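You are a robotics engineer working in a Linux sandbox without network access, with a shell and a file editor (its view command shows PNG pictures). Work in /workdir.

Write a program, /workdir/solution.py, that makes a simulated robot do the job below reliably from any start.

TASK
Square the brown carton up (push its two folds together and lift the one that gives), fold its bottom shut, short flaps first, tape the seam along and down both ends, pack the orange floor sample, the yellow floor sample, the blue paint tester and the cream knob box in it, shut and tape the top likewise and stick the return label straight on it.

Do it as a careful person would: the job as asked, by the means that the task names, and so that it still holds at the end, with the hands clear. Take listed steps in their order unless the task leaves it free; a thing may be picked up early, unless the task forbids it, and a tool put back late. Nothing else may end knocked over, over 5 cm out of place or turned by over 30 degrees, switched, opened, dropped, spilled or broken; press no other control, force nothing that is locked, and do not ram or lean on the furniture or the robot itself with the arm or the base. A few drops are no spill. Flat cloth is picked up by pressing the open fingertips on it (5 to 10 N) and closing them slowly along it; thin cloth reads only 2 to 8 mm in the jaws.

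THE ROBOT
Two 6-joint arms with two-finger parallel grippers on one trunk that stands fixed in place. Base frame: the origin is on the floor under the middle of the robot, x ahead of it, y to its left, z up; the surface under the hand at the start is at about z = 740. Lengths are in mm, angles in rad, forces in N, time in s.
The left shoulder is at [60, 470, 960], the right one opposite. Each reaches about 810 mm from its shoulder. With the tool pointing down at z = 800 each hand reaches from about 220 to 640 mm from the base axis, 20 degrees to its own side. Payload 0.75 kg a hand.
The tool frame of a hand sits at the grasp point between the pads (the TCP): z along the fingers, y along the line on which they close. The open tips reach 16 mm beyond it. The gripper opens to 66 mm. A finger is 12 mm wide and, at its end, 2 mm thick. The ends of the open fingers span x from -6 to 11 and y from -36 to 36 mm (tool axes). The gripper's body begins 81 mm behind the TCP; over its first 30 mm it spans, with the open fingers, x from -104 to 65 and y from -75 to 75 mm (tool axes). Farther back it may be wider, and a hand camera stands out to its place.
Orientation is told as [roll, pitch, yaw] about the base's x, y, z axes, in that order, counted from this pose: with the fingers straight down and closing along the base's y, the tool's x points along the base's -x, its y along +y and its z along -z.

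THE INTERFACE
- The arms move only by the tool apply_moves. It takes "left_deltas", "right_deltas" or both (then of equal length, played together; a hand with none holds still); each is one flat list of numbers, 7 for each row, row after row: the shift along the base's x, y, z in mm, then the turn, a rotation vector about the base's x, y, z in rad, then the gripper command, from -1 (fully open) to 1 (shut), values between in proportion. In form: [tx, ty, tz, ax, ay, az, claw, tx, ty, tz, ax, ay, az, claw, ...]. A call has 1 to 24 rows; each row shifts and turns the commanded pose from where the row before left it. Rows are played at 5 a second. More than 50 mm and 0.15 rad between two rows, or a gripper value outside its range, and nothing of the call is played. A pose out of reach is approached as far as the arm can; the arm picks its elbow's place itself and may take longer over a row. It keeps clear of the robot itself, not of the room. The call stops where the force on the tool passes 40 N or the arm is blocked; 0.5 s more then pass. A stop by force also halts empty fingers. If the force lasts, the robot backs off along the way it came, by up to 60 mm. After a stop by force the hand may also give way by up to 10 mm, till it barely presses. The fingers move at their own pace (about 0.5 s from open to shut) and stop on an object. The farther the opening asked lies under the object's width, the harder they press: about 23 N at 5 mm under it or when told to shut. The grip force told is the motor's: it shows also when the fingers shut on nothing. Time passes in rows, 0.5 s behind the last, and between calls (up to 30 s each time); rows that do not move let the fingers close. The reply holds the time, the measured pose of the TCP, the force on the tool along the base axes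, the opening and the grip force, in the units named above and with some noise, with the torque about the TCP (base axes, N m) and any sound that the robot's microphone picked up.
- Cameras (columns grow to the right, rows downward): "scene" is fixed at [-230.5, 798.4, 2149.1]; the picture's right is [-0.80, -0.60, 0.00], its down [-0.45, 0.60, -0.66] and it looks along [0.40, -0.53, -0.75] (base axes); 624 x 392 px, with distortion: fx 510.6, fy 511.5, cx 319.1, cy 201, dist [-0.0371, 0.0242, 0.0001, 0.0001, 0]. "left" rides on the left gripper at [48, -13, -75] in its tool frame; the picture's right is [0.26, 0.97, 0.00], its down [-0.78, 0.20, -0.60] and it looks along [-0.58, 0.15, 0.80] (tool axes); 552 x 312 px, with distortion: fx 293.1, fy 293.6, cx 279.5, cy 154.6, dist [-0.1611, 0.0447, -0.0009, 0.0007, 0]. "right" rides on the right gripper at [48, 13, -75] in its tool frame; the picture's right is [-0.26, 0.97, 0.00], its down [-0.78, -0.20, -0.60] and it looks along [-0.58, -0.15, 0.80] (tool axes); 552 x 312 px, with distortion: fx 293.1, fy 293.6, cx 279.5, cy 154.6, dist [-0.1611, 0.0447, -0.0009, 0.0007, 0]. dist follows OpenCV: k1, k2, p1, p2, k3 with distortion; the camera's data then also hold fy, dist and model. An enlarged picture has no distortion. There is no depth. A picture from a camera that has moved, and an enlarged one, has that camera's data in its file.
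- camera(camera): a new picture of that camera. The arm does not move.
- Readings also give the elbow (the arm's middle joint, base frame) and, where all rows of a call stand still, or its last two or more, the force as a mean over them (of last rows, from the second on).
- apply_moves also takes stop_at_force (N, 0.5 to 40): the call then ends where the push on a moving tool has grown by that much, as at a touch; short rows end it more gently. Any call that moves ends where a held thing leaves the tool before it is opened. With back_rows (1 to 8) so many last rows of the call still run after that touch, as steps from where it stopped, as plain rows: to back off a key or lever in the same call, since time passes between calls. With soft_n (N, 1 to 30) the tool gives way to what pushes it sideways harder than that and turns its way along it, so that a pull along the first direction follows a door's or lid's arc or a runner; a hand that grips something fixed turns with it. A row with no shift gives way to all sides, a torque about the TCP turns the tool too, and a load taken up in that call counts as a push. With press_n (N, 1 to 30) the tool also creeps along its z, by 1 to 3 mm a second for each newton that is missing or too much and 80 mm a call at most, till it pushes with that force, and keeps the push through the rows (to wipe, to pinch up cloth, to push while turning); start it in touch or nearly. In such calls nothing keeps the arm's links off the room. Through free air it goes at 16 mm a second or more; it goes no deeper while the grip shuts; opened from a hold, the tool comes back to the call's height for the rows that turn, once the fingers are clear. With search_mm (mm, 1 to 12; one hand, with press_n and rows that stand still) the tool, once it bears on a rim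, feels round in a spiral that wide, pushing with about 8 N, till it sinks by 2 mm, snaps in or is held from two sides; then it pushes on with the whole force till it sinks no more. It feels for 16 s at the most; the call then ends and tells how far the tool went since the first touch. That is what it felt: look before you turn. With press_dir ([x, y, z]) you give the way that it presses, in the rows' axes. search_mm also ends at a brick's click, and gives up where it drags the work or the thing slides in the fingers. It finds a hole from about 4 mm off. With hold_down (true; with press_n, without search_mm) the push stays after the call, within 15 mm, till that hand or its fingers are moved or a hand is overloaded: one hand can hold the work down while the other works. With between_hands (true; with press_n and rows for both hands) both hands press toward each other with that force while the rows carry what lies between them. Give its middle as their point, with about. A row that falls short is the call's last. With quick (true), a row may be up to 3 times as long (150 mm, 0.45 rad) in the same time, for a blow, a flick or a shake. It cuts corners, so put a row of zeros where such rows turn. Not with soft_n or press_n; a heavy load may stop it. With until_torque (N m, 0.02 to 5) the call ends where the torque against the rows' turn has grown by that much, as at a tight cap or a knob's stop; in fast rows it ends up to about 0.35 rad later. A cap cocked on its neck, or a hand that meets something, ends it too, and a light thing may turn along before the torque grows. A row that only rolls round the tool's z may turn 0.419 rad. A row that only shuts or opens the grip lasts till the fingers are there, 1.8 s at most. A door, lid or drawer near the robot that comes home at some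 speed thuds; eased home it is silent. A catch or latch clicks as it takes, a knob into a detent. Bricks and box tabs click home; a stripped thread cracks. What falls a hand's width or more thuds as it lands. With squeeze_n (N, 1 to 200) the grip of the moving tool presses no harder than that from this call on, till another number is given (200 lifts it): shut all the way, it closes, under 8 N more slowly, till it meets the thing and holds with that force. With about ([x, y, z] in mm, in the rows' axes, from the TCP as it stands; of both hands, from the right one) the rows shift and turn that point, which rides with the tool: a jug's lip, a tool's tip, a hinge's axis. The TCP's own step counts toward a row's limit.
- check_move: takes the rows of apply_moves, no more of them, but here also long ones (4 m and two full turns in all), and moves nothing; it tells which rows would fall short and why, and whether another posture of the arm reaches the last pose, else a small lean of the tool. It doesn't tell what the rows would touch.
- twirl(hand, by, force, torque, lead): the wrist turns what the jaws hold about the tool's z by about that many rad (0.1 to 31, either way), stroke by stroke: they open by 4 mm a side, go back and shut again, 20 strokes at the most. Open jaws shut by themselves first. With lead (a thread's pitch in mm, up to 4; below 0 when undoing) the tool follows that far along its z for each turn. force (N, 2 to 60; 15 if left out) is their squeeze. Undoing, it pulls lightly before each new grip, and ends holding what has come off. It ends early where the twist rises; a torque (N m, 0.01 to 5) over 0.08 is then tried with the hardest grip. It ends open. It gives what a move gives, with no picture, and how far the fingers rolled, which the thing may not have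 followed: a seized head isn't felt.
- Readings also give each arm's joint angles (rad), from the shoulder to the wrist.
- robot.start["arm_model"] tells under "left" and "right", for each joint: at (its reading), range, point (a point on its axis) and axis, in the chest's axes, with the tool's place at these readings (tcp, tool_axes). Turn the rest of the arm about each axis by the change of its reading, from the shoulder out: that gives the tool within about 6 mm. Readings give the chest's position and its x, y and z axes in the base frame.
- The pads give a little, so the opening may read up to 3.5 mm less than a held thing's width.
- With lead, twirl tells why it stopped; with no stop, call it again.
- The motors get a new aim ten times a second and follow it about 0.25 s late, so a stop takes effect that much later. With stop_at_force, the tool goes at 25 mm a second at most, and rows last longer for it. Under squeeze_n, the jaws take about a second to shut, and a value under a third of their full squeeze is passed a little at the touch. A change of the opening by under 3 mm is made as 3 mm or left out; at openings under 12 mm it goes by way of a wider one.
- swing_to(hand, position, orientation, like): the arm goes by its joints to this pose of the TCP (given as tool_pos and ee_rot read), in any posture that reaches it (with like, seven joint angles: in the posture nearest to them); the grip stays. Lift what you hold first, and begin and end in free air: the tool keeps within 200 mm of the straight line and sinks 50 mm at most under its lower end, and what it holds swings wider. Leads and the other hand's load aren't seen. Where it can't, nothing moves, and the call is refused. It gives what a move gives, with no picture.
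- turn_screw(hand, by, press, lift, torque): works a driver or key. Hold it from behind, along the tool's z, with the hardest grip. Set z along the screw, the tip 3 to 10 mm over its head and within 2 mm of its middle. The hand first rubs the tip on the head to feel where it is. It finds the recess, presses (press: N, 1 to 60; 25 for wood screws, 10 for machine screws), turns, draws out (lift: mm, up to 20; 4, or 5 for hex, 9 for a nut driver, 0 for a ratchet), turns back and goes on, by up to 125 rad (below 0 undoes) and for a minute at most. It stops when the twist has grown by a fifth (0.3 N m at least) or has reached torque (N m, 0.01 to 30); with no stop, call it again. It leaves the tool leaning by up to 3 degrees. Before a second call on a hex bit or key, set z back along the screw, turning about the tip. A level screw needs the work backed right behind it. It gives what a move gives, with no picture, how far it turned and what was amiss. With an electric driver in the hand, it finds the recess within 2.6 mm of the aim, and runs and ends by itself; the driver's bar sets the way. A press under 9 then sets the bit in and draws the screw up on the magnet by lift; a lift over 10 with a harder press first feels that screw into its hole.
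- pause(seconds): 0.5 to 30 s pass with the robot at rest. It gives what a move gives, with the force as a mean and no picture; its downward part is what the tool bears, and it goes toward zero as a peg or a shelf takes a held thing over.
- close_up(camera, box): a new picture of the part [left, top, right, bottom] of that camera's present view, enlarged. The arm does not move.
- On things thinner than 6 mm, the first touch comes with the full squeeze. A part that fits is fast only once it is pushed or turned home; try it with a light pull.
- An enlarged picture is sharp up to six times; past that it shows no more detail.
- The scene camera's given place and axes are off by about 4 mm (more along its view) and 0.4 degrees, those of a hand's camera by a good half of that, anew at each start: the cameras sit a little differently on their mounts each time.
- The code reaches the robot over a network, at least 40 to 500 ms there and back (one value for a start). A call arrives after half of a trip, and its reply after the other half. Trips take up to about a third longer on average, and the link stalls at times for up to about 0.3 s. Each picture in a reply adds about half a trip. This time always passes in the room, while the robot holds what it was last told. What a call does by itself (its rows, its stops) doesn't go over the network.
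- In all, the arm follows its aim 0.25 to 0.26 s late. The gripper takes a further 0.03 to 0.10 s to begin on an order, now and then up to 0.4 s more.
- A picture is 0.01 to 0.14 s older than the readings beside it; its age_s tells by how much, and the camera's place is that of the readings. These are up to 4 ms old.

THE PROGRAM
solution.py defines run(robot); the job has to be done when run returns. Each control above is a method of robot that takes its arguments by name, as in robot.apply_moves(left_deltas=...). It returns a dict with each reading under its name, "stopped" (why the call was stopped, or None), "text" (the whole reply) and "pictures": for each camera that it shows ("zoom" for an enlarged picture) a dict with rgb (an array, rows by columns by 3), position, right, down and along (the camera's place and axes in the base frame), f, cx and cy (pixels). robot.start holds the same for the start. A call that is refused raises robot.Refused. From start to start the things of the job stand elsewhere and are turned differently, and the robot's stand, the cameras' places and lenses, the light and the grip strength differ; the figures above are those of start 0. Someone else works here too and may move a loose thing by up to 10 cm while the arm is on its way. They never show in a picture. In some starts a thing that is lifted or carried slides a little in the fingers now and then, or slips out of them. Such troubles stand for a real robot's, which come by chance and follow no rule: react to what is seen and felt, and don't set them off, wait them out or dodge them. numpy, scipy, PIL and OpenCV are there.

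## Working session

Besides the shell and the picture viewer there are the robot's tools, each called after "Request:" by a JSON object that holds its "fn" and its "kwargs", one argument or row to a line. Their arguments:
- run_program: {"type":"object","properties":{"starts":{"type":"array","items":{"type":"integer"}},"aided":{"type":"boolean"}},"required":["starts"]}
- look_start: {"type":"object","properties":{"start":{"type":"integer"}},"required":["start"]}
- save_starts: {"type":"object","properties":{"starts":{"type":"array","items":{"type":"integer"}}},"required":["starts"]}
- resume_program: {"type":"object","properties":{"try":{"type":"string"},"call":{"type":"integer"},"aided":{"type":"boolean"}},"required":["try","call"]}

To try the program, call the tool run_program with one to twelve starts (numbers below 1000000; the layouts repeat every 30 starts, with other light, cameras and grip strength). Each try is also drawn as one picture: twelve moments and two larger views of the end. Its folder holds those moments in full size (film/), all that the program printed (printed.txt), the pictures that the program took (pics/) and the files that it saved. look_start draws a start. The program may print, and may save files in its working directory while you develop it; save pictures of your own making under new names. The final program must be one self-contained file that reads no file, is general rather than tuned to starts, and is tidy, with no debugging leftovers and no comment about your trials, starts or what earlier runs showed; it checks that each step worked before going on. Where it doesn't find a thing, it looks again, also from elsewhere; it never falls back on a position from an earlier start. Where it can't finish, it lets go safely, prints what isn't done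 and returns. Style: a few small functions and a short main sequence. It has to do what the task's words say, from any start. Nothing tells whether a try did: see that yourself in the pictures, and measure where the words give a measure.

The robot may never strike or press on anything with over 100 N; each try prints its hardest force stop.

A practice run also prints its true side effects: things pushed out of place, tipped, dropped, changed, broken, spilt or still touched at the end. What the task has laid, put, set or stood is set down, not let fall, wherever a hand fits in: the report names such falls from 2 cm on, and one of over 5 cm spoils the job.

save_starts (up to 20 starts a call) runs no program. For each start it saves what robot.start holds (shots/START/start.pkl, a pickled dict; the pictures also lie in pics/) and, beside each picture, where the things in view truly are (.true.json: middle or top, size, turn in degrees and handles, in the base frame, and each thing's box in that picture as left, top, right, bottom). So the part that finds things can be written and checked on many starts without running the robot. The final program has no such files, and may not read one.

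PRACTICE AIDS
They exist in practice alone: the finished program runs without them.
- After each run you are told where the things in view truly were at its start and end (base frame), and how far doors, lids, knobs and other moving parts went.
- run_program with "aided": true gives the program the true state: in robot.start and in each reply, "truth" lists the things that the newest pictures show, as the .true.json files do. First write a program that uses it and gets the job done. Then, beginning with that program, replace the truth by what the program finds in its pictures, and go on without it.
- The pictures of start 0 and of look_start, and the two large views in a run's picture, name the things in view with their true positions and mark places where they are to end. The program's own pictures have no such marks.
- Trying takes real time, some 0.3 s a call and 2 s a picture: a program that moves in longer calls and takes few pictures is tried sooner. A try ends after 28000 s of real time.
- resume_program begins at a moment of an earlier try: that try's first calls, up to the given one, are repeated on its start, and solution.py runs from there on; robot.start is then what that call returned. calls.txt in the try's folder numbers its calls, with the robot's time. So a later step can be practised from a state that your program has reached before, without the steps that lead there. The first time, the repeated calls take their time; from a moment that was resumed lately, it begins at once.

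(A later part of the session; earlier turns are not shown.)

```bash
cd /workdir; cat src/5_survey.py src/6_carton.py
```

```text
# ---------------------------------------------------------------- finding the things

def rest(cell):
    for arm in cell.arms:
        cell.travel(arm, rest_pose(arm))


def step_aside(cell, points):
    """Parks the arms where they hide the fewest of these points from the scene camera."""
    for arm in cell.arms:
        poses = [tip_at([260, y * arm.side, z], lean(0, tilt))
                 for y, z, tilt in grid((380, 470, 600), (900, 1000, 1100), (10, 40, 70))]
        options = [(hidden(points, cell.scene.pose[:3, 3], arm.solids(q), 10).sum(), k)
                   for k, q in enumerate(posture(arm.hand, pose) for pose in poses)
                   if joint_room(q) > 8 and arm.clearance([q], cell.obstacles(arm)) > 30]
        cell.travel(arm, poses[min(options)[1]])


def find_flat_carton(cell):
    """Searches the whole bench, with the scene camera or else with the hands' cameras; gives the view used."""
    carton = cell.carton
    step_aside(cell, grid(range(280, 600, 40), range(-280, 200, 40), [TABLE]))
    for arm in (None, *cell.arms):
        if arm:
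            cell.travel(arm, next(cell.viewpoints(arm, [430, 0, TABLE], 420, 0.8)))
        view = cell.hand_view(arm) if arm else cell.scene_view(corners(BENCH[None]))
        carton.values[:3] = 430, -60, 10
        carton.values = sweep([view], carton, Outline(carton.solids(), 25), 200, span(90, 4), 10, ())
        if locate([view], carton, 15, 6) > (0.6 if arm else 0.75):
            return
    raise Trouble("the flat carton was not found")


def varied_views(cell, arm, count):
    """Pictures of the flat carton from postures that differ as much as they can."""
    target = apply(cell.carton.pose(), [0, 40 * arm.side, 0])
    poses = list(cell.viewpoints(arm, target, 340))
    postures, chosen = np.array([posture(arm.hand, pose) for pose in poses]), [0]
    for _ in range(count - 1):
        chosen.append((np.abs(postures[:, None] - postures[chosen]) @ [2, 2, 2, 1, 1, 0.5]).min(1).argmax())
    views = []
    for k in sorted(chosen, key=lambda k: postures[k, 3] + 0.3 * postures[k, 5]):
        cell.travel(arm, poses[k])
        views.append(cell.hand_view(arm))
    cell.travel(arm, rest_pose(arm))
    return views


def calibrate(cell, views, things):
    """Finds the joints' offsets and the cameras' errors with which all views agree on the things."""
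    shapes = [thing.shape(thing.values[3:]) for thing in things]
    starts = np.cumsum([0] + [len(shape) for shape in shapes])

    def model(values):
        solids = [on_table(*place) @ shape for place, shape in zip(values[30:].reshape(-1, 3), shapes)]
        return [cell.camera_pose(view, values[:30].reshape(5, 6)) for view in views], np.concatenate(solids)

    prior = np.r_[np.zeros(30), np.ravel([thing.values[:3] for thing in things])]
    spread = np.array(2 * [1, 0.6, 0.6, 2.5, 2.5, 2.5] + 2 * [1.8, 1.8, 4, 0.25, 0.25, 0.25]
                      + [4, 4, 8, 0.4, 0.4, 0.4] + len(things) * [30, 30, 5])
    values = np.r_[cell.errors.ravel(), prior[30:]]
    solids = model(values)[1]
    outline = Outline(solids, 8, [start + k for start, thing in zip(starts, things) for k in thing.rounds])
    matches = [view.match(outline.on(solids), solids, 4) for view in views]
    for tolerance in (30, 10, 3, 1) if not cell.errors.any() else ():
        values = solve(views, matches, outline, model, values, prior, spread, tolerance)
    values, fit = refine(views, outline, model, values, prior, spread, (5, 4, 3, 2, 1.5))
    cell.errors = values[:30].reshape(5, 6)
    for arm, offset in zip(cell.arms, cell.errors):
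        arm.set_offset(offset)
    for thing, place in zip(things, values[30:].reshape(-1, 3)):
        thing.values[:3] = place
    return fit


def candidates(views, thing, others):
    """The few places on the bench where the views show most of a thing's colour, and little of it around."""
    xs, ys, mark = np.arange(250, 800, 7), np.arange(-620, 480, 7), thing.boxes[0]
    share = coloured(views, thing.colour, grid(xs, ys, [TABLE + mark[2, 3] + mark[2, 2]]), others)
    near, wide = (cv2.GaussianBlur(share.reshape(len(xs), -1), (0, 0), mark[1, 1] / k) for k in (10, 3.5))
    score = near - wide
    peaks = np.argwhere((score == cv2.dilate(score, np.ones((9, 9)))) & (score > 0.06))
    return [(xs[i], ys[j]) for i, j in sorted(peaks, key=lambda peak: -score[tuple(peak)])[:4]]


def likeness(views, thing, reach, turning, others):
    """Fits a thing to the three views that show it best, and tells how well its edges and its colour agree."""
    def top():
        return apply(thing.solids()[0], grid(span(0.7, 0.35), span(0.7, 0.35), [1]))

    points = np.r_[top(), corners(thing.solids())]
    views = sorted(views, key=lambda view: -view.shows(points, others).mean()**3 * view.scale(points[0]))[:3]
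    fit = locate(views, thing, reach, turning, others=others, step=4)
    return fit * min(1, 2.5 * coloured(views, thing.colour, top(), others).mean())


def find(views, thing, others):
    """Looks for a thing all over the bench; tells whether it is there."""
    best = 0, thing.values
    for x, y in candidates(views, thing, others):
        thing.values = np.array([x, y, 0.0])
        best = max(best, (likeness(views, thing, 20, thing.turning, others), thing.values), key=lambda entry: entry[0])
    thing.values = best[1]
    return best[0] > 0.7


def look(cell, arm, target, distance, attempt=0):
    """A picture of a point; each further attempt takes it from elsewhere."""
    poses = list(islice(cell.viewpoints(arm, target, distance), 12 * attempt + 1))
    if not poses:
        raise Trouble("there is nowhere to look from")
    cell.travel(arm, poses[-1])
    return cell.hand_view(arm)


def search(cell, thing, arms, views=()):
    """Finds a thing anywhere on the bench, with more and more pictures of where it was last seen and of the rest."""
    views, others = list(views), cell.solids([thing])
    spots = [thing.values[:2]] * (thing in cell.things) + [(430, 270), (450, -400), (640, 150), (640, -200), (400, 0)]
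    for attempt, (x, y) in enumerate([*spots, *spots]):
        if views and find(views, thing, others):
            return views
        arm = min(arms, key=lambda arm: -y * arm.side)
        if y * arm.side > -60:
            views.append(look(cell, arm, [x, y, TABLE + 20], 340, attempt // len(spots)))
    raise Trouble(f"the {thing.name} was not found")


def survey(cell):
    """Calibrates arms and cameras on the flat carton, then finds everything else."""
    carton = cell.carton
    for _ in range(3):
        find_flat_carton(cell)
        views = [cell.scene_view(corners(BENCH[None]))]
        pictures = [view for arm in cell.arms for view in varied_views(cell, arm, 7)]
        views += [view for view in pictures if align(view, carton.solids()) > 0.6]
        if len(views) > 11 and calibrate(cell, views, [carton]) > 0.85:
            break
        cell.errors[:] = 0
    else:
        raise Trouble("the cameras could not be calibrated")
    views += [look(cell, arm, [x, y * arm.side, TABLE], 380) for arm in cell.arms for x, y in ((640, 180), (450, 340))]
    cell.things = [carton]
    for thing in make_things():
        views = search(cell, thing, cell.arms, views)
        cell.things.append(thing)
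    cell.label, cell.gun, *cell.goods = cell.things[1:]
    cell.wall, cell.unexplored = min(cell.wall, cell.gun.values[1] - 180), []
    calibrate(cell, views, cell.things)


def watch_carton(cell, arms, joints, reach=30, turning=12):
    """Fits the carton, with these ranges of its joints, to fresh pictures; tells whether it fits them."""
    carton, views = cell.carton, []
    expected = carton.values
    for attempt in range(2):
        middle = apply(carton.pose(), [0, 0, carton.height(expected[3]) + 40 * bool(carton.pitch)])
        views += [look(cell, arm, middle, 420, attempt) for arm in arms]
        if attempt:
            views.append(cell.scene_view(corners(carton.solids())))
        if locate(views, carton, reach * (1 + 2 * attempt), turning * (1 + attempt), joints, cell.solids([carton])) > 0.75:
            return True
        carton.values = expected
    return False


# ---------------------------------------------------------------- squaring and turning the carton

WALL, NEAR, RIGHT_FLAP, FAR, LEFT_FLAP = range(3, 8)


def blend(start, end, share):
    return stepped(start, share * step_between(start, end))


def pressing(arm, point):
    """Fingertips on a point, leaning away from the shoulder as far as the reach asks for."""
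    x, y, _ = point - shoulder(arm.hand)
    azimuth, far = np.degrees(np.arctan2(y, x)), np.interp(np.hypot(x, y), (580, 700), (0, 1))
    return tip_at(point, lean(azimuth, 8 + 38 * far, azimuth * max(1 - 2 * far, 0)))


def drag(cell, tracks, force):
    """Presses each arm's shut fingers on the first point of its track and draws them along it."""
    paths = {arm: [pressing(arm, point) for point in track] for arm, track in tracks.items()}
    for arm, path in paths.items():
        arm.opening = 0
        cell.travel(arm, shift(z=40) @ path[0])
    cell.settle({arm: shift(z=8) @ path[0] for arm, path in paths.items()}, step=15)
    cell.move({arm: path[:1] for arm, path in paths.items()}, push={arm: [0, 0, -force] for arm in paths}, step=5, free=False)
    ways = {arm: track[-1] - track[0] for arm, track in tracks.items()}
    cell.move({arm: path[1:] for arm, path in paths.items()}, step=10, free=False, wait=2,
              push={arm: 0.4 * force * way / (np.linalg.norm(way) + 5) - [0, 0, force] for arm, way in ways.items()})
    cell.move({arm: [arm.goal] for arm in paths}, push={arm: [0, 0, -0.4 * force] for arm in paths}, free=False)
    cell.move({arm: [shift(z=50) @ arm.goal] for arm in paths}, push={arm: [0, 0, 0] for arm in paths}, step=15)


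def slide(cell, place):
    """Drags the carton, flat or shut, to a place under both hands."""
    carton = cell.carton
    way = [blend(carton.pose(), on_table(*place), share) for share in np.linspace(0, 1, 6)]
    x, y, z = (-50, 90, 109) if carton.pitch else (-60, 130, 10)
    drag(cell, {arm: [apply(pose, [x, y * arm.side, z]) for pose in way] for arm in cell.arms}, 8)
    carton.values[:3] = place


def front_frame(carton):
    """On the table under the middle of the wall on which the carton lies."""
    return carton.pose() @ shift(y=80 * sincos(carton.values[WALL])[1])


def hook_pose(front, x, z, opening=OPEN):
    return front @ tip_at([x, -80, z], lean(-8, 36, 90), -opening / 2)


def pin_pose(front, x=-116, y=-80, z=5):
    return front @ tip_at([x, y, z], lean(-8, 45, 90))


def pinch_pose(front, flap, wall):
    """On the raised flap of the upper long wall, when the walls stand at an angle."""
    (rise, run), (sin, cos) = sincos(flap), sincos(wall)
    return front @ tip_at([-50.5 - 45 * run, -75 - 160 * cos, 4.5 + 160 * sin + 45 * rise],
                          lean(0, 90 - flap) @ turn("x", -25) @ turn("z", 90))


def raise_flap(cell, height):
    """One hand holds the flat carton down; a finger of the other slips under its upper flap and bends that up."""
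    left, right = cell.arms
    front = front_frame(cell.carton)
    hold = front @ tip_at([32, -85, 10], lean(88, 38))

    def arc(angles):
        return [hook_pose(front, -50.5 - 66 * cos, 12 + 66 * sin, left.opening) for sin, cos in map(sincos, angles)]

    right.opening, left.opening = 24, OPEN
    cell.travel(right, shift(z=50) @ hold)
    cell.travel(left, hook_pose(front, -146, 70))
    cell.settle({right: shift(z=10) @ hold, left: hook_pose(front, -146, 20)}, step=15)
    cell.go(right, hold, push=[0, 0, -14], step=4, free=False)
    cell.settle({left: hook_pose(front, -143, height + 2)}, step=6)
    cell.go(left, hook_pose(front, -143, height), hook_pose(front, -118, height), step=4, free=False)
    cell.go(left, hook_pose(front, -118, 20), step=2, free=False)
    cell.go(left, *arc(range(10, 41, 5)), step=8, free=False)
    cell.grip({left: 0})
    cell.go(left, *arc(range(65, 91, 5)), step=8, free=False, wait=5)
    cell.go(left, *arc(range(80, 25, -10)), hook_pose(front, -140, 50, 0), hook_pose(front, -146, 70, 0), step=15)
    cell.go(right, shift(z=70) @ hold, push=[0, 0, 0], step=15)


def lift_wall(cell):
    """Lifts the upper wall by its raised flap, past square, so that it springs back to square."""
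    left, right = cell.arms
    front, flap, wall = front_frame(cell.carton), -cell.carton.values[FAR], cell.carton.values[WALL]
    left.opening, right.opening = 0, 40
    cell.travel(left, pin_pose(front, -135, z=45))
    cell.settle({left: pin_pose(front, z=14)}, step=12)
    cell.go(left, pin_pose(front), push=[0, 0, -10], step=4, free=False)
    cell.travel(right, pinch_pose(front, flap, wall) @ shift(z=-50))
    cell.settle({right: pinch_pose(front, flap, wall)}, step=12)
    cell.grip({right: 0})
    cell.go(right, *[pinch_pose(front, flap, angle) for angle in np.linspace(wall, 120, 13)], step=10, free=False)
    cell.go(left, pin_pose(front, -128, z=17), push=[0, 0, 0], step=8)
    cell.go(left, pin_pose(front, -130, -20, 19), pin_pose(front, -130, 180, 35), pin_pose(front, -130, 250, 155))
    cell.go(right, pinch_pose(front, flap, 130), shift(z=-6) @ pinch_pose(front, flap, 141), step=6, free=False)
    cell.take(cell.robot.pause(seconds=8))
    cell.go(right, pinch_pose(front, flap, 125), pinch_pose(front, flap, 105), step=8, free=False)
    cell.grip({right: 50})
    cell.go(right, right.goal @ shift(z=-80), step=15)
    cell.carton.values[:2], cell.carton.values[WALL] = front[:2, 3], 90


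def stand_up(cell, place):
    """Takes the lying carton by its short flaps and stands it up, open end upward."""
    carton = cell.carton
    start, end = carton.pose() @ shift(z=83), on_table(*place)
    carton.pitch = 90
    end, carton.pitch = end @ shift(z=carton.height()), 0

    def pinch(arm, share, back=0):
        middle = shift(z=48 * abs(np.sin(np.pi * share))**0.6) @ blend(start, end, share) @ turn("y", 90 * share)
        return (middle @ shift(-47, 111.5 * arm.side) @ turn("z", -arm.side * (3 + share * (9 + 3 * arm.side)))
                @ shift(-54 - back, 0, 22 + 0.2 * back * (1 - share)) @ lean(0, 76))

    for arm in cell.arms:
        arm.opening = 44
        cell.travel(arm, shift(z=20) @ pinch(arm, 0, 60))
    cell.move({arm: [pinch(arm, 0, 50)] for arm in cell.arms})
    cell.settle({arm: pinch(arm, 0) for arm in cell.arms}, step=15)
    cell.grip({arm: 0 for arm in cell.arms})
    cell.move({arm: [pinch(arm, share) for share in np.linspace(0, 1, 13)] for arm in cell.arms}, step=12, free=False)
    cell.move({arm: [shift(z=-6) @ pinch(arm, 1)] for arm in cell.arms}, step=2, free=False)
    cell.grip({arm: 44 for arm in cell.arms})
    carton.values[:3], carton.pitch = place, 90
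    cell.move({arm: [pinch(arm, 1, 55) @ turn("y", -20)] for arm in cell.arms}, step=20)


def lay_down(cell, place):
    """Squeezes the standing carton by its short walls and tips it away, so that its lower end faces the robot."""
    carton = cell.carton
    start, end = carton.pose(), on_table(*place)

    def middle(share):
        sin, cos = sincos(90 * share)
        return blend(start, end, share) @ shift(z=83 * sin + 131 * cos + 8 * (0 < share < 1)) @ turn("y", 90 * share)

    def squeeze(arm, share, off=0, back=0):
        return (middle(share) @ shift(-60, arm.side * (113 + off), -12) @ turn("y", np.interp(share, (0, 0.35), (-50, -25)) - 90 * share)
                @ shift(z=back) @ tip_at([0, 0, 0], lean(-90 * arm.side, 42, -90 * arm.side), 33 * arm.side))

    shares = np.linspace(0, 1, 10)
    for arm in cell.arms:
        arm.opening, arm.contact = OPEN, TIP + [0, 33 * arm.side, 0]
        cell.travel(arm, squeeze(arm, 0, 20, 60))
    cell.settle({arm: squeeze(arm, 0, 14) for arm in cell.arms}, step=20)
    cell.move({arm: [squeeze(arm, 0)] for arm in cell.arms}, step=4, free=False)
    cell.move({arm: [squeeze(arm, share) for share in (0, 0, *shares)] for arm in cell.arms}, step=10, free=False,
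              push={arm: [-7 * arm.side * middle(share)[:3, 1] for share in (0, 0, *shares)] for arm in cell.arms})
    cell.move({arm: [shift(z=-5) @ squeeze(arm, 1)] for arm in cell.arms}, step=3, free=False)
    carton.values, carton.pitch, carton.sealed = np.r_[place, 180 - carton.values[WALL], 0, 0, 0, 0], 0, True
    cell.move({arm: [squeeze(arm, 1, 5), squeeze(arm, 1, 20), shift(z=90) @ squeeze(arm, 1, 20)] for arm in cell.arms},
              push={arm: [0, 0, 0] for arm in cell.arms}, step=15)
    for arm in cell.arms:
        arm.contact = TIP


# ---------------------------------------------------------------- folding an end shut

def rim_frame(carton, place=None):
    """Between the hinges of the standing carton's upper short flaps."""
    return carton.pose(place) @ shift(z=carton.height() + 47)


def resting_on(point, normal, attitude):
    """Tool pose that rests the nearest corner of a fingertip on a surface."""
    reach = (grid((-6, 6), (-1, 1), [0]) @ attitude[:3, :3].T @ normal).min()
    return tip_at(point - reach * normal, attitude)


def fold_short_flaps(cell):
    """Both hands bend the short flaps well past shut, so that they spring back to shut."""
    rim, angles = rim_frame(cell.carton), range(0, 161, 10)

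    def outward(arm, angle):
        sin, cos = sincos(angle)
        return np.array([0, arm.side * cos, sin])

    def finger(arm, angle, radius=None, off=0):
        (sin, cos), radius = sincos(angle), radius or np.interp(angle, (60, 150), (48, 36))
        point = [0, arm.side * (110 - radius * sin), radius * cos] + (3 + off) * outward(arm, angle)
        attitude = lean(-90 * arm.side, np.interp(angle, (0, 90, 130), (42, 28, 21)), -90 * arm.side)
        return rim @ resting_on(point, outward(arm, angle), attitude) @ shift(y=34 * arm.side)

    for arm in cell.arms:
        arm.opening, arm.contact = OPEN, TIP - [0, 34 * arm.side, 0]
        cell.travel(arm, finger(arm, 0, 105, 45))
    cell.move({arm: [finger(arm, 0, 48, 30), finger(arm, 0, 48, 12)] for arm in cell.arms})
    cell.move({arm: [finger(arm, angle) for angle in angles] for arm in cell.arms}, step=6, free=False, wait=10,
              push={arm: [-np.interp(angle, (0, 50, 100, 160), (2, 3.5, 4.5, 7)) * rim[:3, :3] @ outward(arm, angle)
                          for angle in angles] for arm in cell.arms})
    cell.move({arm: [finger(arm, angle) for angle in (140, 120, 100, 80, 55)] for arm in cell.arms},
              push={arm: [0, 0, 0] for arm in cell.arms}, step=10)
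    cell.carton.values[[RIGHT_FLAP, LEFT_FLAP]] = 90
    cell.move({arm: [finger(arm, 55, 45, 80)] for arm in cell.arms})
    for arm in cell.arms:
        arm.contact = TIP


def long_flap(rim, side, angle):
    """The hinge frame of the near (side 1) or the far (side -1) flap, with z along the flap."""
    return rim @ shift(-80 * side, 0, 3.5) @ turn("y", side * angle)


def corner_pose(rim, arm, angle, back=0):
    """The left hand on the near flap's left corner, or the right hand on the far flap's right one."""
    return (long_flap(rim, arm.side, angle) @ shift(-1.5 * arm.side, 84 * arm.side, 60)
            @ lean(-90 * arm.side, 50 - 5 * arm.side, 90 - 90 * arm.side) @ shift(z=-back))


def holding_pose(rim, angle, off=0):
    """A finger of the left hand on the near flap; at 90 degrees the other one lies on the far flap."""
    point = apply(long_flap(rim, 1, angle), [-3 - off, 45, np.interp(angle, (40, 90), (52, 47))])
    attitude = pose_of([0, 0, 0], rim[:3, :3]) @ lean(-90, 45)
    return tip_at(point, attitude, -33) @ shift(-np.interp(angle, (20, 90), (0, 6)))


def fold_long_flaps(cell, place):
    """Carries the carton to a place by its long flaps and folds them; the left hand stays, holding both shut."""
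    (left, right), carton = cell.arms, cell.carton
    start, rim = rim_frame(carton), rim_frame(carton, place)
    angles = {left: (carton.values[NEAR], 66), right: (carton.values[FAR], 40)}
    paths = {arm: [corner_pose(shift(z=6 * abs(np.sin(np.pi * share))**0.5) @ blend(start, rim, share), arm,
                               np.interp(share, (0, 1), angles[arm])) for share in np.linspace(0, 1, 10)] for arm in cell.arms}
    for arm, path in paths.items():
        arm.opening = 50
        cell.travel(arm, path[0] @ shift(z=-70))
    cell.settle({arm: path[0] for arm, path in paths.items()}, step=15)
    cell.grip({left: 0, right: 0})
    cell.move(paths, step=8, free=False, wait=10)
    carton.values[:3], carton.values[[NEAR, FAR]] = place, 90
    cell.move({left: [corner_pose(rim, left, angle) for angle in (52, 42, 34)],
               right: [corner_pose(rim, right, angle) for angle in (46, 58, 70)]}, step=8, free=False)
    cell.grip({left: 24})
    cell.go(left, corner_pose(rim, left, 34, 60), shift(z=50) @ corner_pose(rim, left, 34, 70))
    left.opening, left.contact = OPEN, TIP - [0, 33, 0]
    cell.travel(left, shift(z=70) @ holding_pose(rim, 10, 6), [carton])
    cell.go(left, holding_pose(rim, 10, 6))
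    part = 20, 30, 40, 50, 58
    cell.go(left, *[holding_pose(rim, angle) for angle in part], step=6, free=False,
            push=[rim[:3, :3] @ [np.interp(angle, (20, 50), (0, 1.5)), 0, np.interp(angle, (20, 60), (0, -2))] for angle in part])
    left.contact, right.opening = TIP, 28
    cell.go(right, corner_pose(rim, right, 65), wait=3, free=False)
    cell.go(right, shift(*rim[:3, :3] @ [0, -65, 15]) @ right.goal, step=12)
    cell.go(left, *[holding_pose(rim, angle) for angle in (70, 80, 90)], step=5, free=False,
            push=[[0, 0, -6], [0, 0, -9], [0, 0, -14]])
```

```bash
cd /workdir; cat src/7_goods.py src/8_tape.py src/9_main.py
```

```text
# ---------------------------------------------------------------- loose things

WORK_AREA = np.array([block([240, -300, 700], [600, 205, 800]), block([240, 200, 700], [420, 290, 800])])
LANES = {"orange sample": ((25,), 0), "yellow sample": ((-10, 3), 0), "knob box": ((-25,), 0), "paint tester": ((8,), 20)}
PACKING_TILT = 12
TILTS, SKEWS = (PACKING_TILT, 24, 35, 46), (0, 12, -12)


def breadth(thing):
    return 2 * halves(thing.boxes)[-1, 1]


def top_grasps(thing, tilts=(PACKING_TILT,)):
    """Tool poses across a thing's middle, in its frame."""
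    point = [0, 0, max(corners(thing.boxes)[:, 2].max() - 16, 4)]
    return [tip_at(point, lean(azimuth, tilt)) for tilt in tilts for azimuth in range(0, 360, 180 if thing.turning else 20)]


def above(pose):
    return shift(z=50) @ pose @ shift(25, 0, -20)


def choose(cell, arm, thing, grasps, place=None, skews=(0,)):
    """A grasp for which an arm has room at the thing's place, and the same as the hand comes, askew if need be."""
    place = thing.pose() if place is None else place
    opening = 22 if thing is cell.label else min(breadth(thing) + 20, OPEN)
    for skew in skews:
        for grasp in grasps:
            askew = pose_of(grasp[:3, 3], turn("z", skew)[:3, :3] @ grasp[:3, :3])
            if cell.room(arm, [place @ askew, above(place @ askew)], [thing], opening) > 3:
                return grasp, askew
    return None


def hover(cell, arm, thing, grasps, skews=(0,)):
    """Brings the hand before a thing and makes sure from there where that lies; gives a grasp and its pose."""
    for _ in range(4):
        choice = choose(cell, arm, thing, grasps, skews=skews)
        if choice is None:
            raise Trouble(f"the {thing.name} cannot be reached")
        cell.travel(arm, above(thing.pose() @ choice[1]))
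        expected, views = thing.values, [cell.hand_view(arm), cell.scene_view(corners(thing.solids()))]
        if likeness(views, thing, 12, min(thing.turning, 10), cell.solids([thing])) > 0.7:
            return choice[0], thing.pose() @ choice[1]
        thing.values = expected
        search(cell, thing, [arm])
    raise Trouble(f"the {thing.name} does not stay in sight")


def pick_up(cell, arm, thing, grasps, skews=(0,), squeeze=10):
    """Takes a thing and lifts it a little."""
    arm.opening = OPEN
    grasp, pose = hover(cell, arm, thing, grasps, skews)
    arm.opening = min(breadth(thing) + 30, OPEN)
    cell.settle({arm: shift(z=30) @ pose})
    if cell.go(arm, pose, step=8, stop_at_force=15):
        raise Trouble(f"the fingers met something at the {thing.name}")
    cell.settle({arm: pose})
    cell.grip({arm: 0}, squeeze_n=squeeze)
    if abs(arm.width() - breadth(thing) + 1.5) > 5:
        raise Trouble(f"the {thing.name} was missed")
    arm.load, arm.grasp = thing, grasp
    cell.go(arm, shift(z=45) @ pose, step=12)


def release(cell, arm, values, gap=14):
    thing, arm.load = arm.load, None
    thing.values = np.array(values, float)
    cell.grip({arm: min(breadth(thing) + gap, OPEN)}, squeeze_n=200)


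def set_down(cell, arm, values):
    """Sets what the hand holds down at these values on its base."""
    pose = arm.load.pose(values) @ arm.grasp
    cell.travel(arm, shift(z=35) @ pose, step=30)
    cell.settle({arm: shift(z=8) @ pose}, step=12)
    cell.go(arm, shift(z=-2) @ pose, step=4, free=False)
    release(cell, arm, values)
    cell.go(arm, shift(z=60) @ pose, step=15)


def is_ready(cell, thing, values=None):
    """Whether a thing lies out of the carton's way, and so that the left hand can take it for packing."""
    return apart(thing.solids(values), WORK_AREA) > 0 and choose(cell, cell.left, thing, top_grasps(thing), thing.pose(values))


def parking(cell, arm):
    """A free place, far to the left, where what the hand holds will lie ready."""
    thing = arm.load
    thing.base = shift(z=TABLE)
    for values in sorted(grid(range(330, 660, 20), range(235, 375, 15), range(-180, 180, 30)),
                         key=lambda values: values[0] - 2 * values[1] + 0.2 * abs(values[2] - thing.values[2])):
        solids = thing.solids(values)
        if (corners(solids)[:, 0].min() > 300 and corners(solids)[:, 1].max() < 398
                and apart(solids, cell.solids([cell.carton])) > 25 and is_ready(cell, thing, values)
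                and choose(cell, arm, thing, [arm.grasp], thing.pose(values))):
            return values
    raise Trouble(f"there is no room for the {thing.name}")


def midway(cell, arm):
    """A place, on the flat carton or clear of it, where the left hand can take over what the right one holds."""
    thing, carton = arm.load, cell.carton
    for values in sorted(grid(range(340, 500, 20), range(-80, 81, 20), range(-180, 180, 20)), key=lambda values: abs(values[1])):
        on_top = (np.abs(apply(inverse(carton.pose()), corners(thing.solids(values)))[:, :2]) < [120, 175]).all()
        thing.base = shift(z=TABLE + 10 * on_top)
        if (apart(thing.solids(values), cell.solids([carton] * int(on_top))) > 25
                and choose(cell, arm, thing, [arm.grasp], thing.pose(values))
                and choose(cell, cell.left, thing, top_grasps(thing), thing.pose(values))):
            return values
    raise Trouble(f"there is no place to hand the {thing.name} over")


def draw_near(cell, arm, thing):
    """Drags a thing that lies too far off for a grasp by the shortest free way toward the shoulder."""
    top = [0, 0, corners(thing.boxes)[:, 2].max() + 2]
    hover(cell, arm, thing, [inverse(thing.pose()) @ pressing(arm, apply(thing.pose(), top))])
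    start, others = apply(thing.pose(), top), cell.solids([thing])
    for move in sorted(grid(span(260, 20), span(260, 20), [0]), key=np.linalg.norm):
        moves = np.linspace([0, 0, 0], move, 6)
        if (np.hypot(*(start + move - shoulder(arm.hand))[:2]) < 585
                and all(apart(shift(*part) @ thing.solids(), others) > 9 for part in moves[2:])):
            drag(cell, {arm: start - 8 * move / (np.linalg.norm(move) + 1) + moves}, 5)
            thing.values[:2] += move[:2]
            return
    raise Trouble(f"the {thing.name} is hemmed in")


def difficulty(cell, thing):
    """0 if the left hand can take a thing, 1 if only the right one can, 2 if neither."""
    grasps = top_grasps(thing, TILTS)
    return next((k for k, arm in enumerate(cell.arms) if choose(cell, arm, thing, grasps, skews=SKEWS)), 2)


def bring_on(cell, thing):
    """Takes a thing one stage further on its way to where it lies ready."""
    stage = difficulty(cell, thing)
    if stage == 2:
        arm = cell.left if thing.values[1] > 0 else cell.right
        draw_near(cell, arm, thing)
    else:
        arm = cell.arms[stage]
        pick_up(cell, arm, thing, top_grasps(thing, TILTS), SKEWS)
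        set_down(cell, arm, (parking, midway)[stage](cell, arm))
    if arm is cell.right:
        cell.travel(arm, rest_pose(arm))


def stow(cell, thing):
    """Lays a thing in its lane. The hand nearly fills the carton, so it tilts about its middle to reach a side."""
    arm, rim, (tilts, floor) = cell.left, rim_frame(cell.carton), LANES[thing.name]
    pick_up(cell, arm, thing, top_grasps(thing))

    def inside(x, tilt, z=None):
        attitude = turn("y", -tilt) @ lean(-90, PACKING_TILT)
        rail, points = apply(attitude, [-5, 0, -93]), corners(attitude @ arm.held())
        return rim @ shift(x - rail[0], -points[:, 1].mean(), floor - 96 - points[:, 2].min() if z is None else z - rail[2]) @ attitude

    side, last = np.sign(tilts[0]), [inside(0, tilt) for tilt in tilts]
    way = [inside(x * side, 20 * side, z) for x, z in ((-35, 254), (-35, 168), (10, 138), (10, 115), (-7, 88), (-7, 61))]
    cell.travel(arm, way[0], step=30)
    cell.settle({arm: way[0]})
    cell.go(arm, *way[1:4], step=12, free=False)
    cell.go(arm, *[pose for pose in way[4:] if pose[2, 3] > last[0][2, 3] + 12], *[shift(z=8) @ pose for pose in last], last[-1],
            step=8, free=False)
    leave = shift(z=30) @ last[-1], inside(0, 0.7 * tilts[-1], 144), inside(0, 0, 234)
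    release(cell, arm, thing.values, 8)
    cell.things.remove(thing)
    cell.go(arm, leave[0], step=8, free=False)
    cell.go(arm, *leave[1:], step=15)


# ---------------------------------------------------------------- the tape gun and the label

HANDLE, ROLLER = np.array([-98, -27, 35.0]), np.array([103, -59.5, 29])
PEEL = shift(-5, 0, 27), shift(-11, 0, 52), shift(-21, 0, 82), shift(-41, 0, 132)
GUN_SKEWS = 0, 6, -6, 10, -10, 14, -14, 17, -17


class HeldGun(Thing):
    """The tape gun in the jaws; its joint is the angle by which it droops."""

    def __init__(self, arm, droop):
        super().__init__("tape gun", arm.load.boxes, arm.load.rounds, values=(0, 0, 0, droop))
        self.base = arm.pose() @ inverse(lean(0, 0, 180))

    def shape(self, joints):
        return turn("y", joints[0]) @ shift(*-HANDLE) @ self.boxes

    def frame(self):
        return self.pose() @ turn("y", self.values[3]) @ shift(*-HANDLE)


def gun_pose(rim, y, z, swing_by):
    """The gun's pose when it hangs with its roller at this place in the plane of the seam."""
    return rim @ shift(0, y, z) @ turn("x", -swing_by) @ turn("z", 180) @ turn("y", 90) @ shift(*-ROLLER)


def measure_gun(cell):
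    """Sees how the gun sits in the right hand."""
    arm = cell.right
    held = HeldGun(arm, np.degrees(np.arctan2(arm.grasp[0, 2], -arm.grasp[2, 2])))
    views = [cell.scene_view(corners(held.solids())), cell.hand_view(cell.left), cell.hand_view(arm)]
    fit = locate(views, held, 4, 8, {3: (15, 60)}, cell.solids(), step=4)
    arm.grasp = inverse(held.frame()) @ arm.pose()
    return fit


def take_gun(cell):
    """Takes the gun by its handle and lets it hang before the right end of the carton."""
    arm, grasp = cell.right, shift(*HANDLE) @ lean(0, 0, 180)
    pick_up(cell, arm, cell.gun, [grasp], GUN_SKEWS, 200)
    arm.grasp = grasp @ turn("y", 33)
    cell.go(arm, shift(z=55) @ arm.goal, step=12)
    cell.go(arm, shift(z=230) @ arm.goal, step=25)
    cell.travel(arm, gun_pose(rim_frame(cell.carton), -220, 20, 0) @ arm.grasp, step=20)
    measure_gun(cell)


def put_gun_back(cell):
    """Stands the gun on its nose where it lay, and lowers its handle."""
    arm, gun = cell.right, cell.gun
    grasp = shift(*arm.grasp[:3, 3]) @ lean(0, 0, 180)
    _, askew = choose(cell, arm, gun, [grasp], skews=GUN_SKEWS)
    pose, length = gun.pose() @ askew, ROLLER[0] + 12 - grasp[0, 3]

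    def raised(angle):
        sin, cos = sincos(angle)
        return shift(*pose[:3, 0] * length * (1 - cos) + [0, 0, length * sin]) @ pose

    droop = np.degrees(np.arctan2(arm.grasp[0, 2], -arm.grasp[2, 2]))
    cell.travel(arm, shift(z=110) @ raised(droop), step=20)
    cell.go(arm, shift(z=25) @ raised(droop), step=20)
    cell.go(arm, *map(raised, np.linspace(droop, 0, 5)), step=10, free=False)
    place = pose @ inverse(grasp)
    release(cell, arm, [*place[:2, 3], yaw_of(place)], 34)
    cell.go(arm, shift(z=110) @ pose)


def run_tape(cell):
    """Rolls the gun up the right end, along the seam and down the left end, where drawing it away cuts the tape."""
    (left, right), rim, sounds = cell.arms, rim_frame(cell.carton), []

    def roll(*stations, **options):
        cell.go(right, *[gun_pose(rim, *station[:3]) @ right.grasp for station in stations], step=6, free=False,
                push=[rim[:3, :3] @ [0, *station[3:]] for station in stations], **options)
        sounds.append(cell.reply["text"])

    right.contact = apply(inverse(right.grasp), ROLLER)
    cell.settle({right: gun_pose(rim, -143, -46, -45) @ right.grasp}, step=20)
    roll((-125, -46, -45, 0, 0), (-125, -46, -45, 8, 0), wait=3)
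    roll((-125, 0, -45, 7, 0))
    roll((-125, 14, -45, 3, 1), (-121, 28, -35, 0, 2), (-100, 32, -10, 0, 1), (-100, 18.5, -5, 0, -7))
    roll((15, 18.5, 0, 1, -7))
    cell.go(left, shift(z=25) @ left.goal, push=[0, 0, 0], step=8)
    left.opening, hold = 0, rim @ tip_at([55, 65, 6.5], lean(-150, 42))
    cell.go(left, rim @ tip_at([75, 115, 50], lean(-150, 42)))
    roll((85, 18.5, 10, 1, -7))
    cell.go(left, shift(z=25) @ hold)
    cell.go(left, hold, push=[0, 0, -12], step=5, free=False)
    roll((115, 18.5, 20, 2, -5), (135, 18, 35, 2, -1), (145, 10, 45, 1, 0), (140, -5, 45, 0, 0))
    roll((125, -5, 48, -7, 0), (125, -48, 55, -7, -1))
    roll((150, -48, 45, 0, 0))
    roll((190, 20, 30, 0, 0))
    roll((200, 60, 15, 0, 0))
    right.contact = TIP
    cell.go(left, shift(z=25) @ hold, push=[0, 0, 0], step=8)
    cell.go(left, shift(-20, 120, 65) @ hold)
    cell.travel(left, rest_pose(left))
    cell.go(right, *[gun_pose(rim, y, 130, 0) @ right.grasp for y in (150, -220)])
    return ["rip" in text for text in sounds], ["snap" in text for text in sounds]


def stick_label(cell):
    """Peels the label off its feeder by its free end and lays it on the near flap, far end first."""
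    (left, right), rim = cell.arms, rim_frame(cell.carton)
    right.opening = 22
    grasps = [tip_at([-46, 0, 73], lean(azimuth, tilt, 90)) for azimuth in (0, -8, 8, -16, 16) for tilt in (68, 60, 52)]
    grasp, pinch = hover(cell, right, cell.label, [grasp for grasp in grasps
                                                   if cell.room(right, [cell.label.pose() @ peel @ grasp for peel in PEEL]) > 3])
    cell.settle({right: shift(z=8) @ pinch @ shift(z=-40)})
    cell.settle({right: pinch}, step=6)
    cell.grip({right: 0})
    cell.go(right, *[cell.label.pose() @ peel @ grasp for peel in PEEL], step=8)

    def over(y, z):
        return rim @ tip_at([-36, y, 6.5 + z], lean(90 + np.degrees(np.arctan2(grasp[1, 2], grasp[0, 2])), 66, 90))

    cell.travel(right, over(-30, 130), step=15)
    cell.settle({right: over(-28, 75)})
    cell.go(right, over(-30, 55), over(-35, 40), over(-40, 25), over(-43, 12), over(-44, 3), step=4, free=False)
    left.opening, hold = 0, rim @ tip_at([-36, 20, 6.5], lean(-90, 30))
    cell.travel(left, shift(z=60) @ hold)
    cell.go(left, shift(z=8) @ hold)
    cell.go(left, hold, push=[0, 0, -8], step=4, free=False)
    cell.grip({right: 14})
    cell.go(right, over(-52, 8), over(-70, 10), step=3)
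    cell.go(right, over(-130, 60))
    cell.go(left, shift(z=10) @ hold, push=[0, 0, 0])
    cell.go(left, shift(z=70) @ hold)


# ---------------------------------------------------------------- the job

FLAPS = NEAR, RIGHT_FLAP, FAR, LEFT_FLAP
FIRST_STAND, PACKING_STAND, TAPING_STAND, LYING = (395, -50, 0), (385, 40, 0), (388, -82, 40), (467, -40, 0)


def let_go(cell):
    """Sets down what the hands hold, opens them and takes them out of the way."""
    for arm in cell.arms:
        arm.resume()
        arm.contact = TIP
        if arm.load and arm.width() < breadth(arm.load) - 8:
            arm.load = None
        elif arm.load is cell.gun:
            put_gun_back(cell)
        elif arm.load:
            set_down(cell, arm, arm.load.values)
        cell.grip({arm: min(arm.width() + 20, OPEN)}, squeeze_n=200)
        cell.go(arm, arm.goal @ shift(z=-30), shift(z=30) @ arm.goal @ shift(z=-50), step=15)
    rest(cell)


def until(cell, done, step, *variants):
    """Tries a step in one variant after the other until a check says that it is done."""
    problem = "it did not take"
    for variant in variants:
        try:
            step(cell, *variant)
        except Trouble as trouble:
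            problem = trouble
            let_go(cell)
        if done():
            return
    raise Trouble(f"{step.__name__.replace('_', ' ')}: {problem}")


def seen(cell, joints=None):
    """The carton's values as fresh pictures show them."""
    if not watch_carton(cell, cell.arms, joints or {}):
        raise Trouble("the carton is not as expected")
    return cell.carton.values


def clear_bench(cell):
    for _ in range(16):
        waiting = [thing for thing in cell.goods if not is_ready(cell, thing)]
        if not waiting:
            return
        try:
            bring_on(cell, min(waiting, key=lambda thing: (difficulty(cell, thing), -thing.values[1])))
        except Trouble:
            let_go(cell)
    raise Trouble("the goods could not be laid ready")


def flat_place(cell):
    """Where the flat carton is best opened: in reach of both hands and clear of the rest."""
    def room(place):
        return min(apart(np.array([on_table(*place) @ upright(0, 0, 262, 380, 0, 120)]), cell.solids([cell.carton])), 6)

    return max([(462, -20, 0), (456, -20, -1), (460, -8, 0), (458, 4, 0), (455, -10, -4)], key=room)


def square_up(cell):
    place = flat_place(cell)
    seen(cell)
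    until(cell, lambda: (abs(seen(cell)[:3] - place) < [10, 12, 4]).all(), slide, *[[place]] * 4)
    until(cell, lambda: seen(cell, {FAR: (-70, 0)})[FAR] < -22, raise_flap, [2.5], [0.5], [4.5], [2.5], [-1])
    until(cell, lambda: 82 < seen(cell, {WALL: (60, 110), FAR: (-70, 10)})[WALL] < 102, lift_wall, [])


def stand(cell, place):
    until(cell, lambda: seen(cell, {WALL: (80, 100), **{k: (-45 * (k == FAR) - 15, 20) for k in FLAPS}}) is not None, stand_up, [place])


def shut(cell):
    short = [RIGHT_FLAP, LEFT_FLAP]
    until(cell, lambda: seen(cell, {k: (40, 115) for k in short})[short].min() > 83, fold_short_flaps, [], [], [])
    fold_long_flaps(cell, TAPING_STAND)


def tape(cell):
    take_gun(cell)
    print(run_tape(cell))
    put_gun_back(cell)
    seen(cell, {NEAR: (50, 95), FAR: (50, 95)})


def turn_over(cell):
    lay_down(cell, LYING)
    seen(cell)
    stand(cell, PACKING_STAND)


def pack(cell):
    cell.travel(cell.right, rest_pose(cell.right))
    for thing in cell.goods:
        until(cell, lambda: thing not in cell.things, stow, *[[thing]] * 3)
    seen(cell)


def label(cell):
    slide(cell, (400, 10, 15))
    seen(cell)
    cell.travel(cell.left, rest_pose(cell.left))
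    stick_label(cell)


STEPS = [("find the things", lambda cell: survey(cell)), ("lay the goods ready", clear_bench), ("square the carton", square_up),
         ("stand it up", lambda cell: stand(cell, FIRST_STAND)), ("fold its bottom", shut), ("tape its bottom", tape),
         ("turn it over", turn_over), ("pack it", pack), ("fold its top", shut), ("tape its top", tape),
         ("label it", label), ("clear the hands", rest)]


def run(robot):
    cell = Cell(robot)
    for number, (_, step) in enumerate(STEPS):
        try:
            step(cell)
        except (Trouble, robot.Refused) as trouble:
            print(f"Stopped, since {trouble}. Not done:", ", ".join(name for name, _ in STEPS[number:]))
            let_go(cell)
            return
```

```bash
cd /workdir; cat tmp/e0.py; cat tmp/v.sh; cat tmp/rv.py; cat tmp/sv.py; ls runs | tail -8
```

```text
#!/bin/bash
# v.sh run cols width pattern...  -> tmp/a.png
d=$(ls -d /workdir/runs/$1*); c=$2; w=$3; shift 3; f=""
for p in "$@"; do f="$f $(ls $d/$p)"; done
python3 /workdir/tmp/sheet.py /workdir/tmp/a.png $c $w $f
"""views of a run, from its pics/ and a checkpoint"""
from sv import *
import prog,os
def run_cell(run,ck=1):
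    d=pickle.load(open(f'/workdir/runs/{run}/ckpt_{ck}.pkl','rb')); k=int(run.split('start')[1])%30; cell=Cell(Fake(k)); cell.errors=d['cell']['errors']; cell.scene.__dict__.update(d['scene'])
    things=cell.carton,cell.label,cell.gun,*cell.goods=[Carton(),*make_things()]
    for t,(v,_) in zip(things,d['things']): t.values,t.base=v['values'],v['base']
    for a,v in zip(cell.arms,d['arms']): a.mount,a.offset=v['mount'],v['offset']
    cell.things=things; cell.unexplored=[]; cell.run=run; return cell
def pic(cell,name,width=66):
    f=glob.glob(f'/workdir/runs/{cell.run}/pics/{name}*.png')[0]; j=json.load(open(f[:-3]+'json')); j['rgb']=cv2.imread(f)[:,:,::-1]; v=View(j)
    arm=v.arm=cell.left if 'left' in f else cell.right if 'right' in f else None
    v.joints=arm and posture(arm.hand,v.told@inverse(arm.mount)); v.pose=cell.camera_pose(v,cell.errors)
    if arm: v.blockers=inverse(arm.mount)@hand_solids(arm.hand,width)[:12]
    return v
import sys; sys.path.insert(0,'/workdir')
from fake2 import *
def view_of(d):
    v=View.__new__(View); v.__dict__.update(d)
    tone=cv2.GaussianBlur(np.log(v.rgb.astype(np.float32)+25),(0,0),0.7); v.slopes=np.dstack([cv2.Sobel(tone,-1,1,0),cv2.Sobel(tone,-1,0,1)])/8; return v
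def load(run):
    a,b,T,c=pickle.load(open(glob.glob(f'/workdir/runs/{run}/survey.pkl')[0],'rb')); return [view_of(d) for d in a],[view_of(d) for d in b],T,c
def draw(v,solids,rounds=(),zoom=1,others=()):
    im=cv2.resize(v.rgb[:,:,::-1],None,fx=zoom,fy=zoom,interpolation=cv2.INTER_CUBIC); P=Outline(solids,5,rounds).on(solids)[0]; P=P[v.shows(P,np.array([*solids,*others]))]
    for u in v.project(P): cv2.circle(im,tuple(int(round(x)) for x in (u+.5)*zoom-.5),1,(0,255,0),-1)
    return im
def sheet(ims,cols,w=552,h=312):
    out=[]
    for im in ims:
        s=min(w/im.shape[1],h/im.shape[0]); im=cv2.resize(im,None,fx=s,fy=s,interpolation=cv2.INTER_AREA) if s!=1 else im; c=np.zeros((h,w,3),np.uint8); c[:im.shape[0],:im.shape[1]]=im[:h,:w]; out.append(c)
    while len(out)%cols: out.append(out[0]*0)
    cv2.imwrite('/workdir/tmp/a.png',np.vstack([np.hstack(out[i:i+cols]) for i in range(0,len(out),cols)]))
076_start31
076_start32
076_start41
076_start53
077_start0
077_start12
077_start20
077_start9
```

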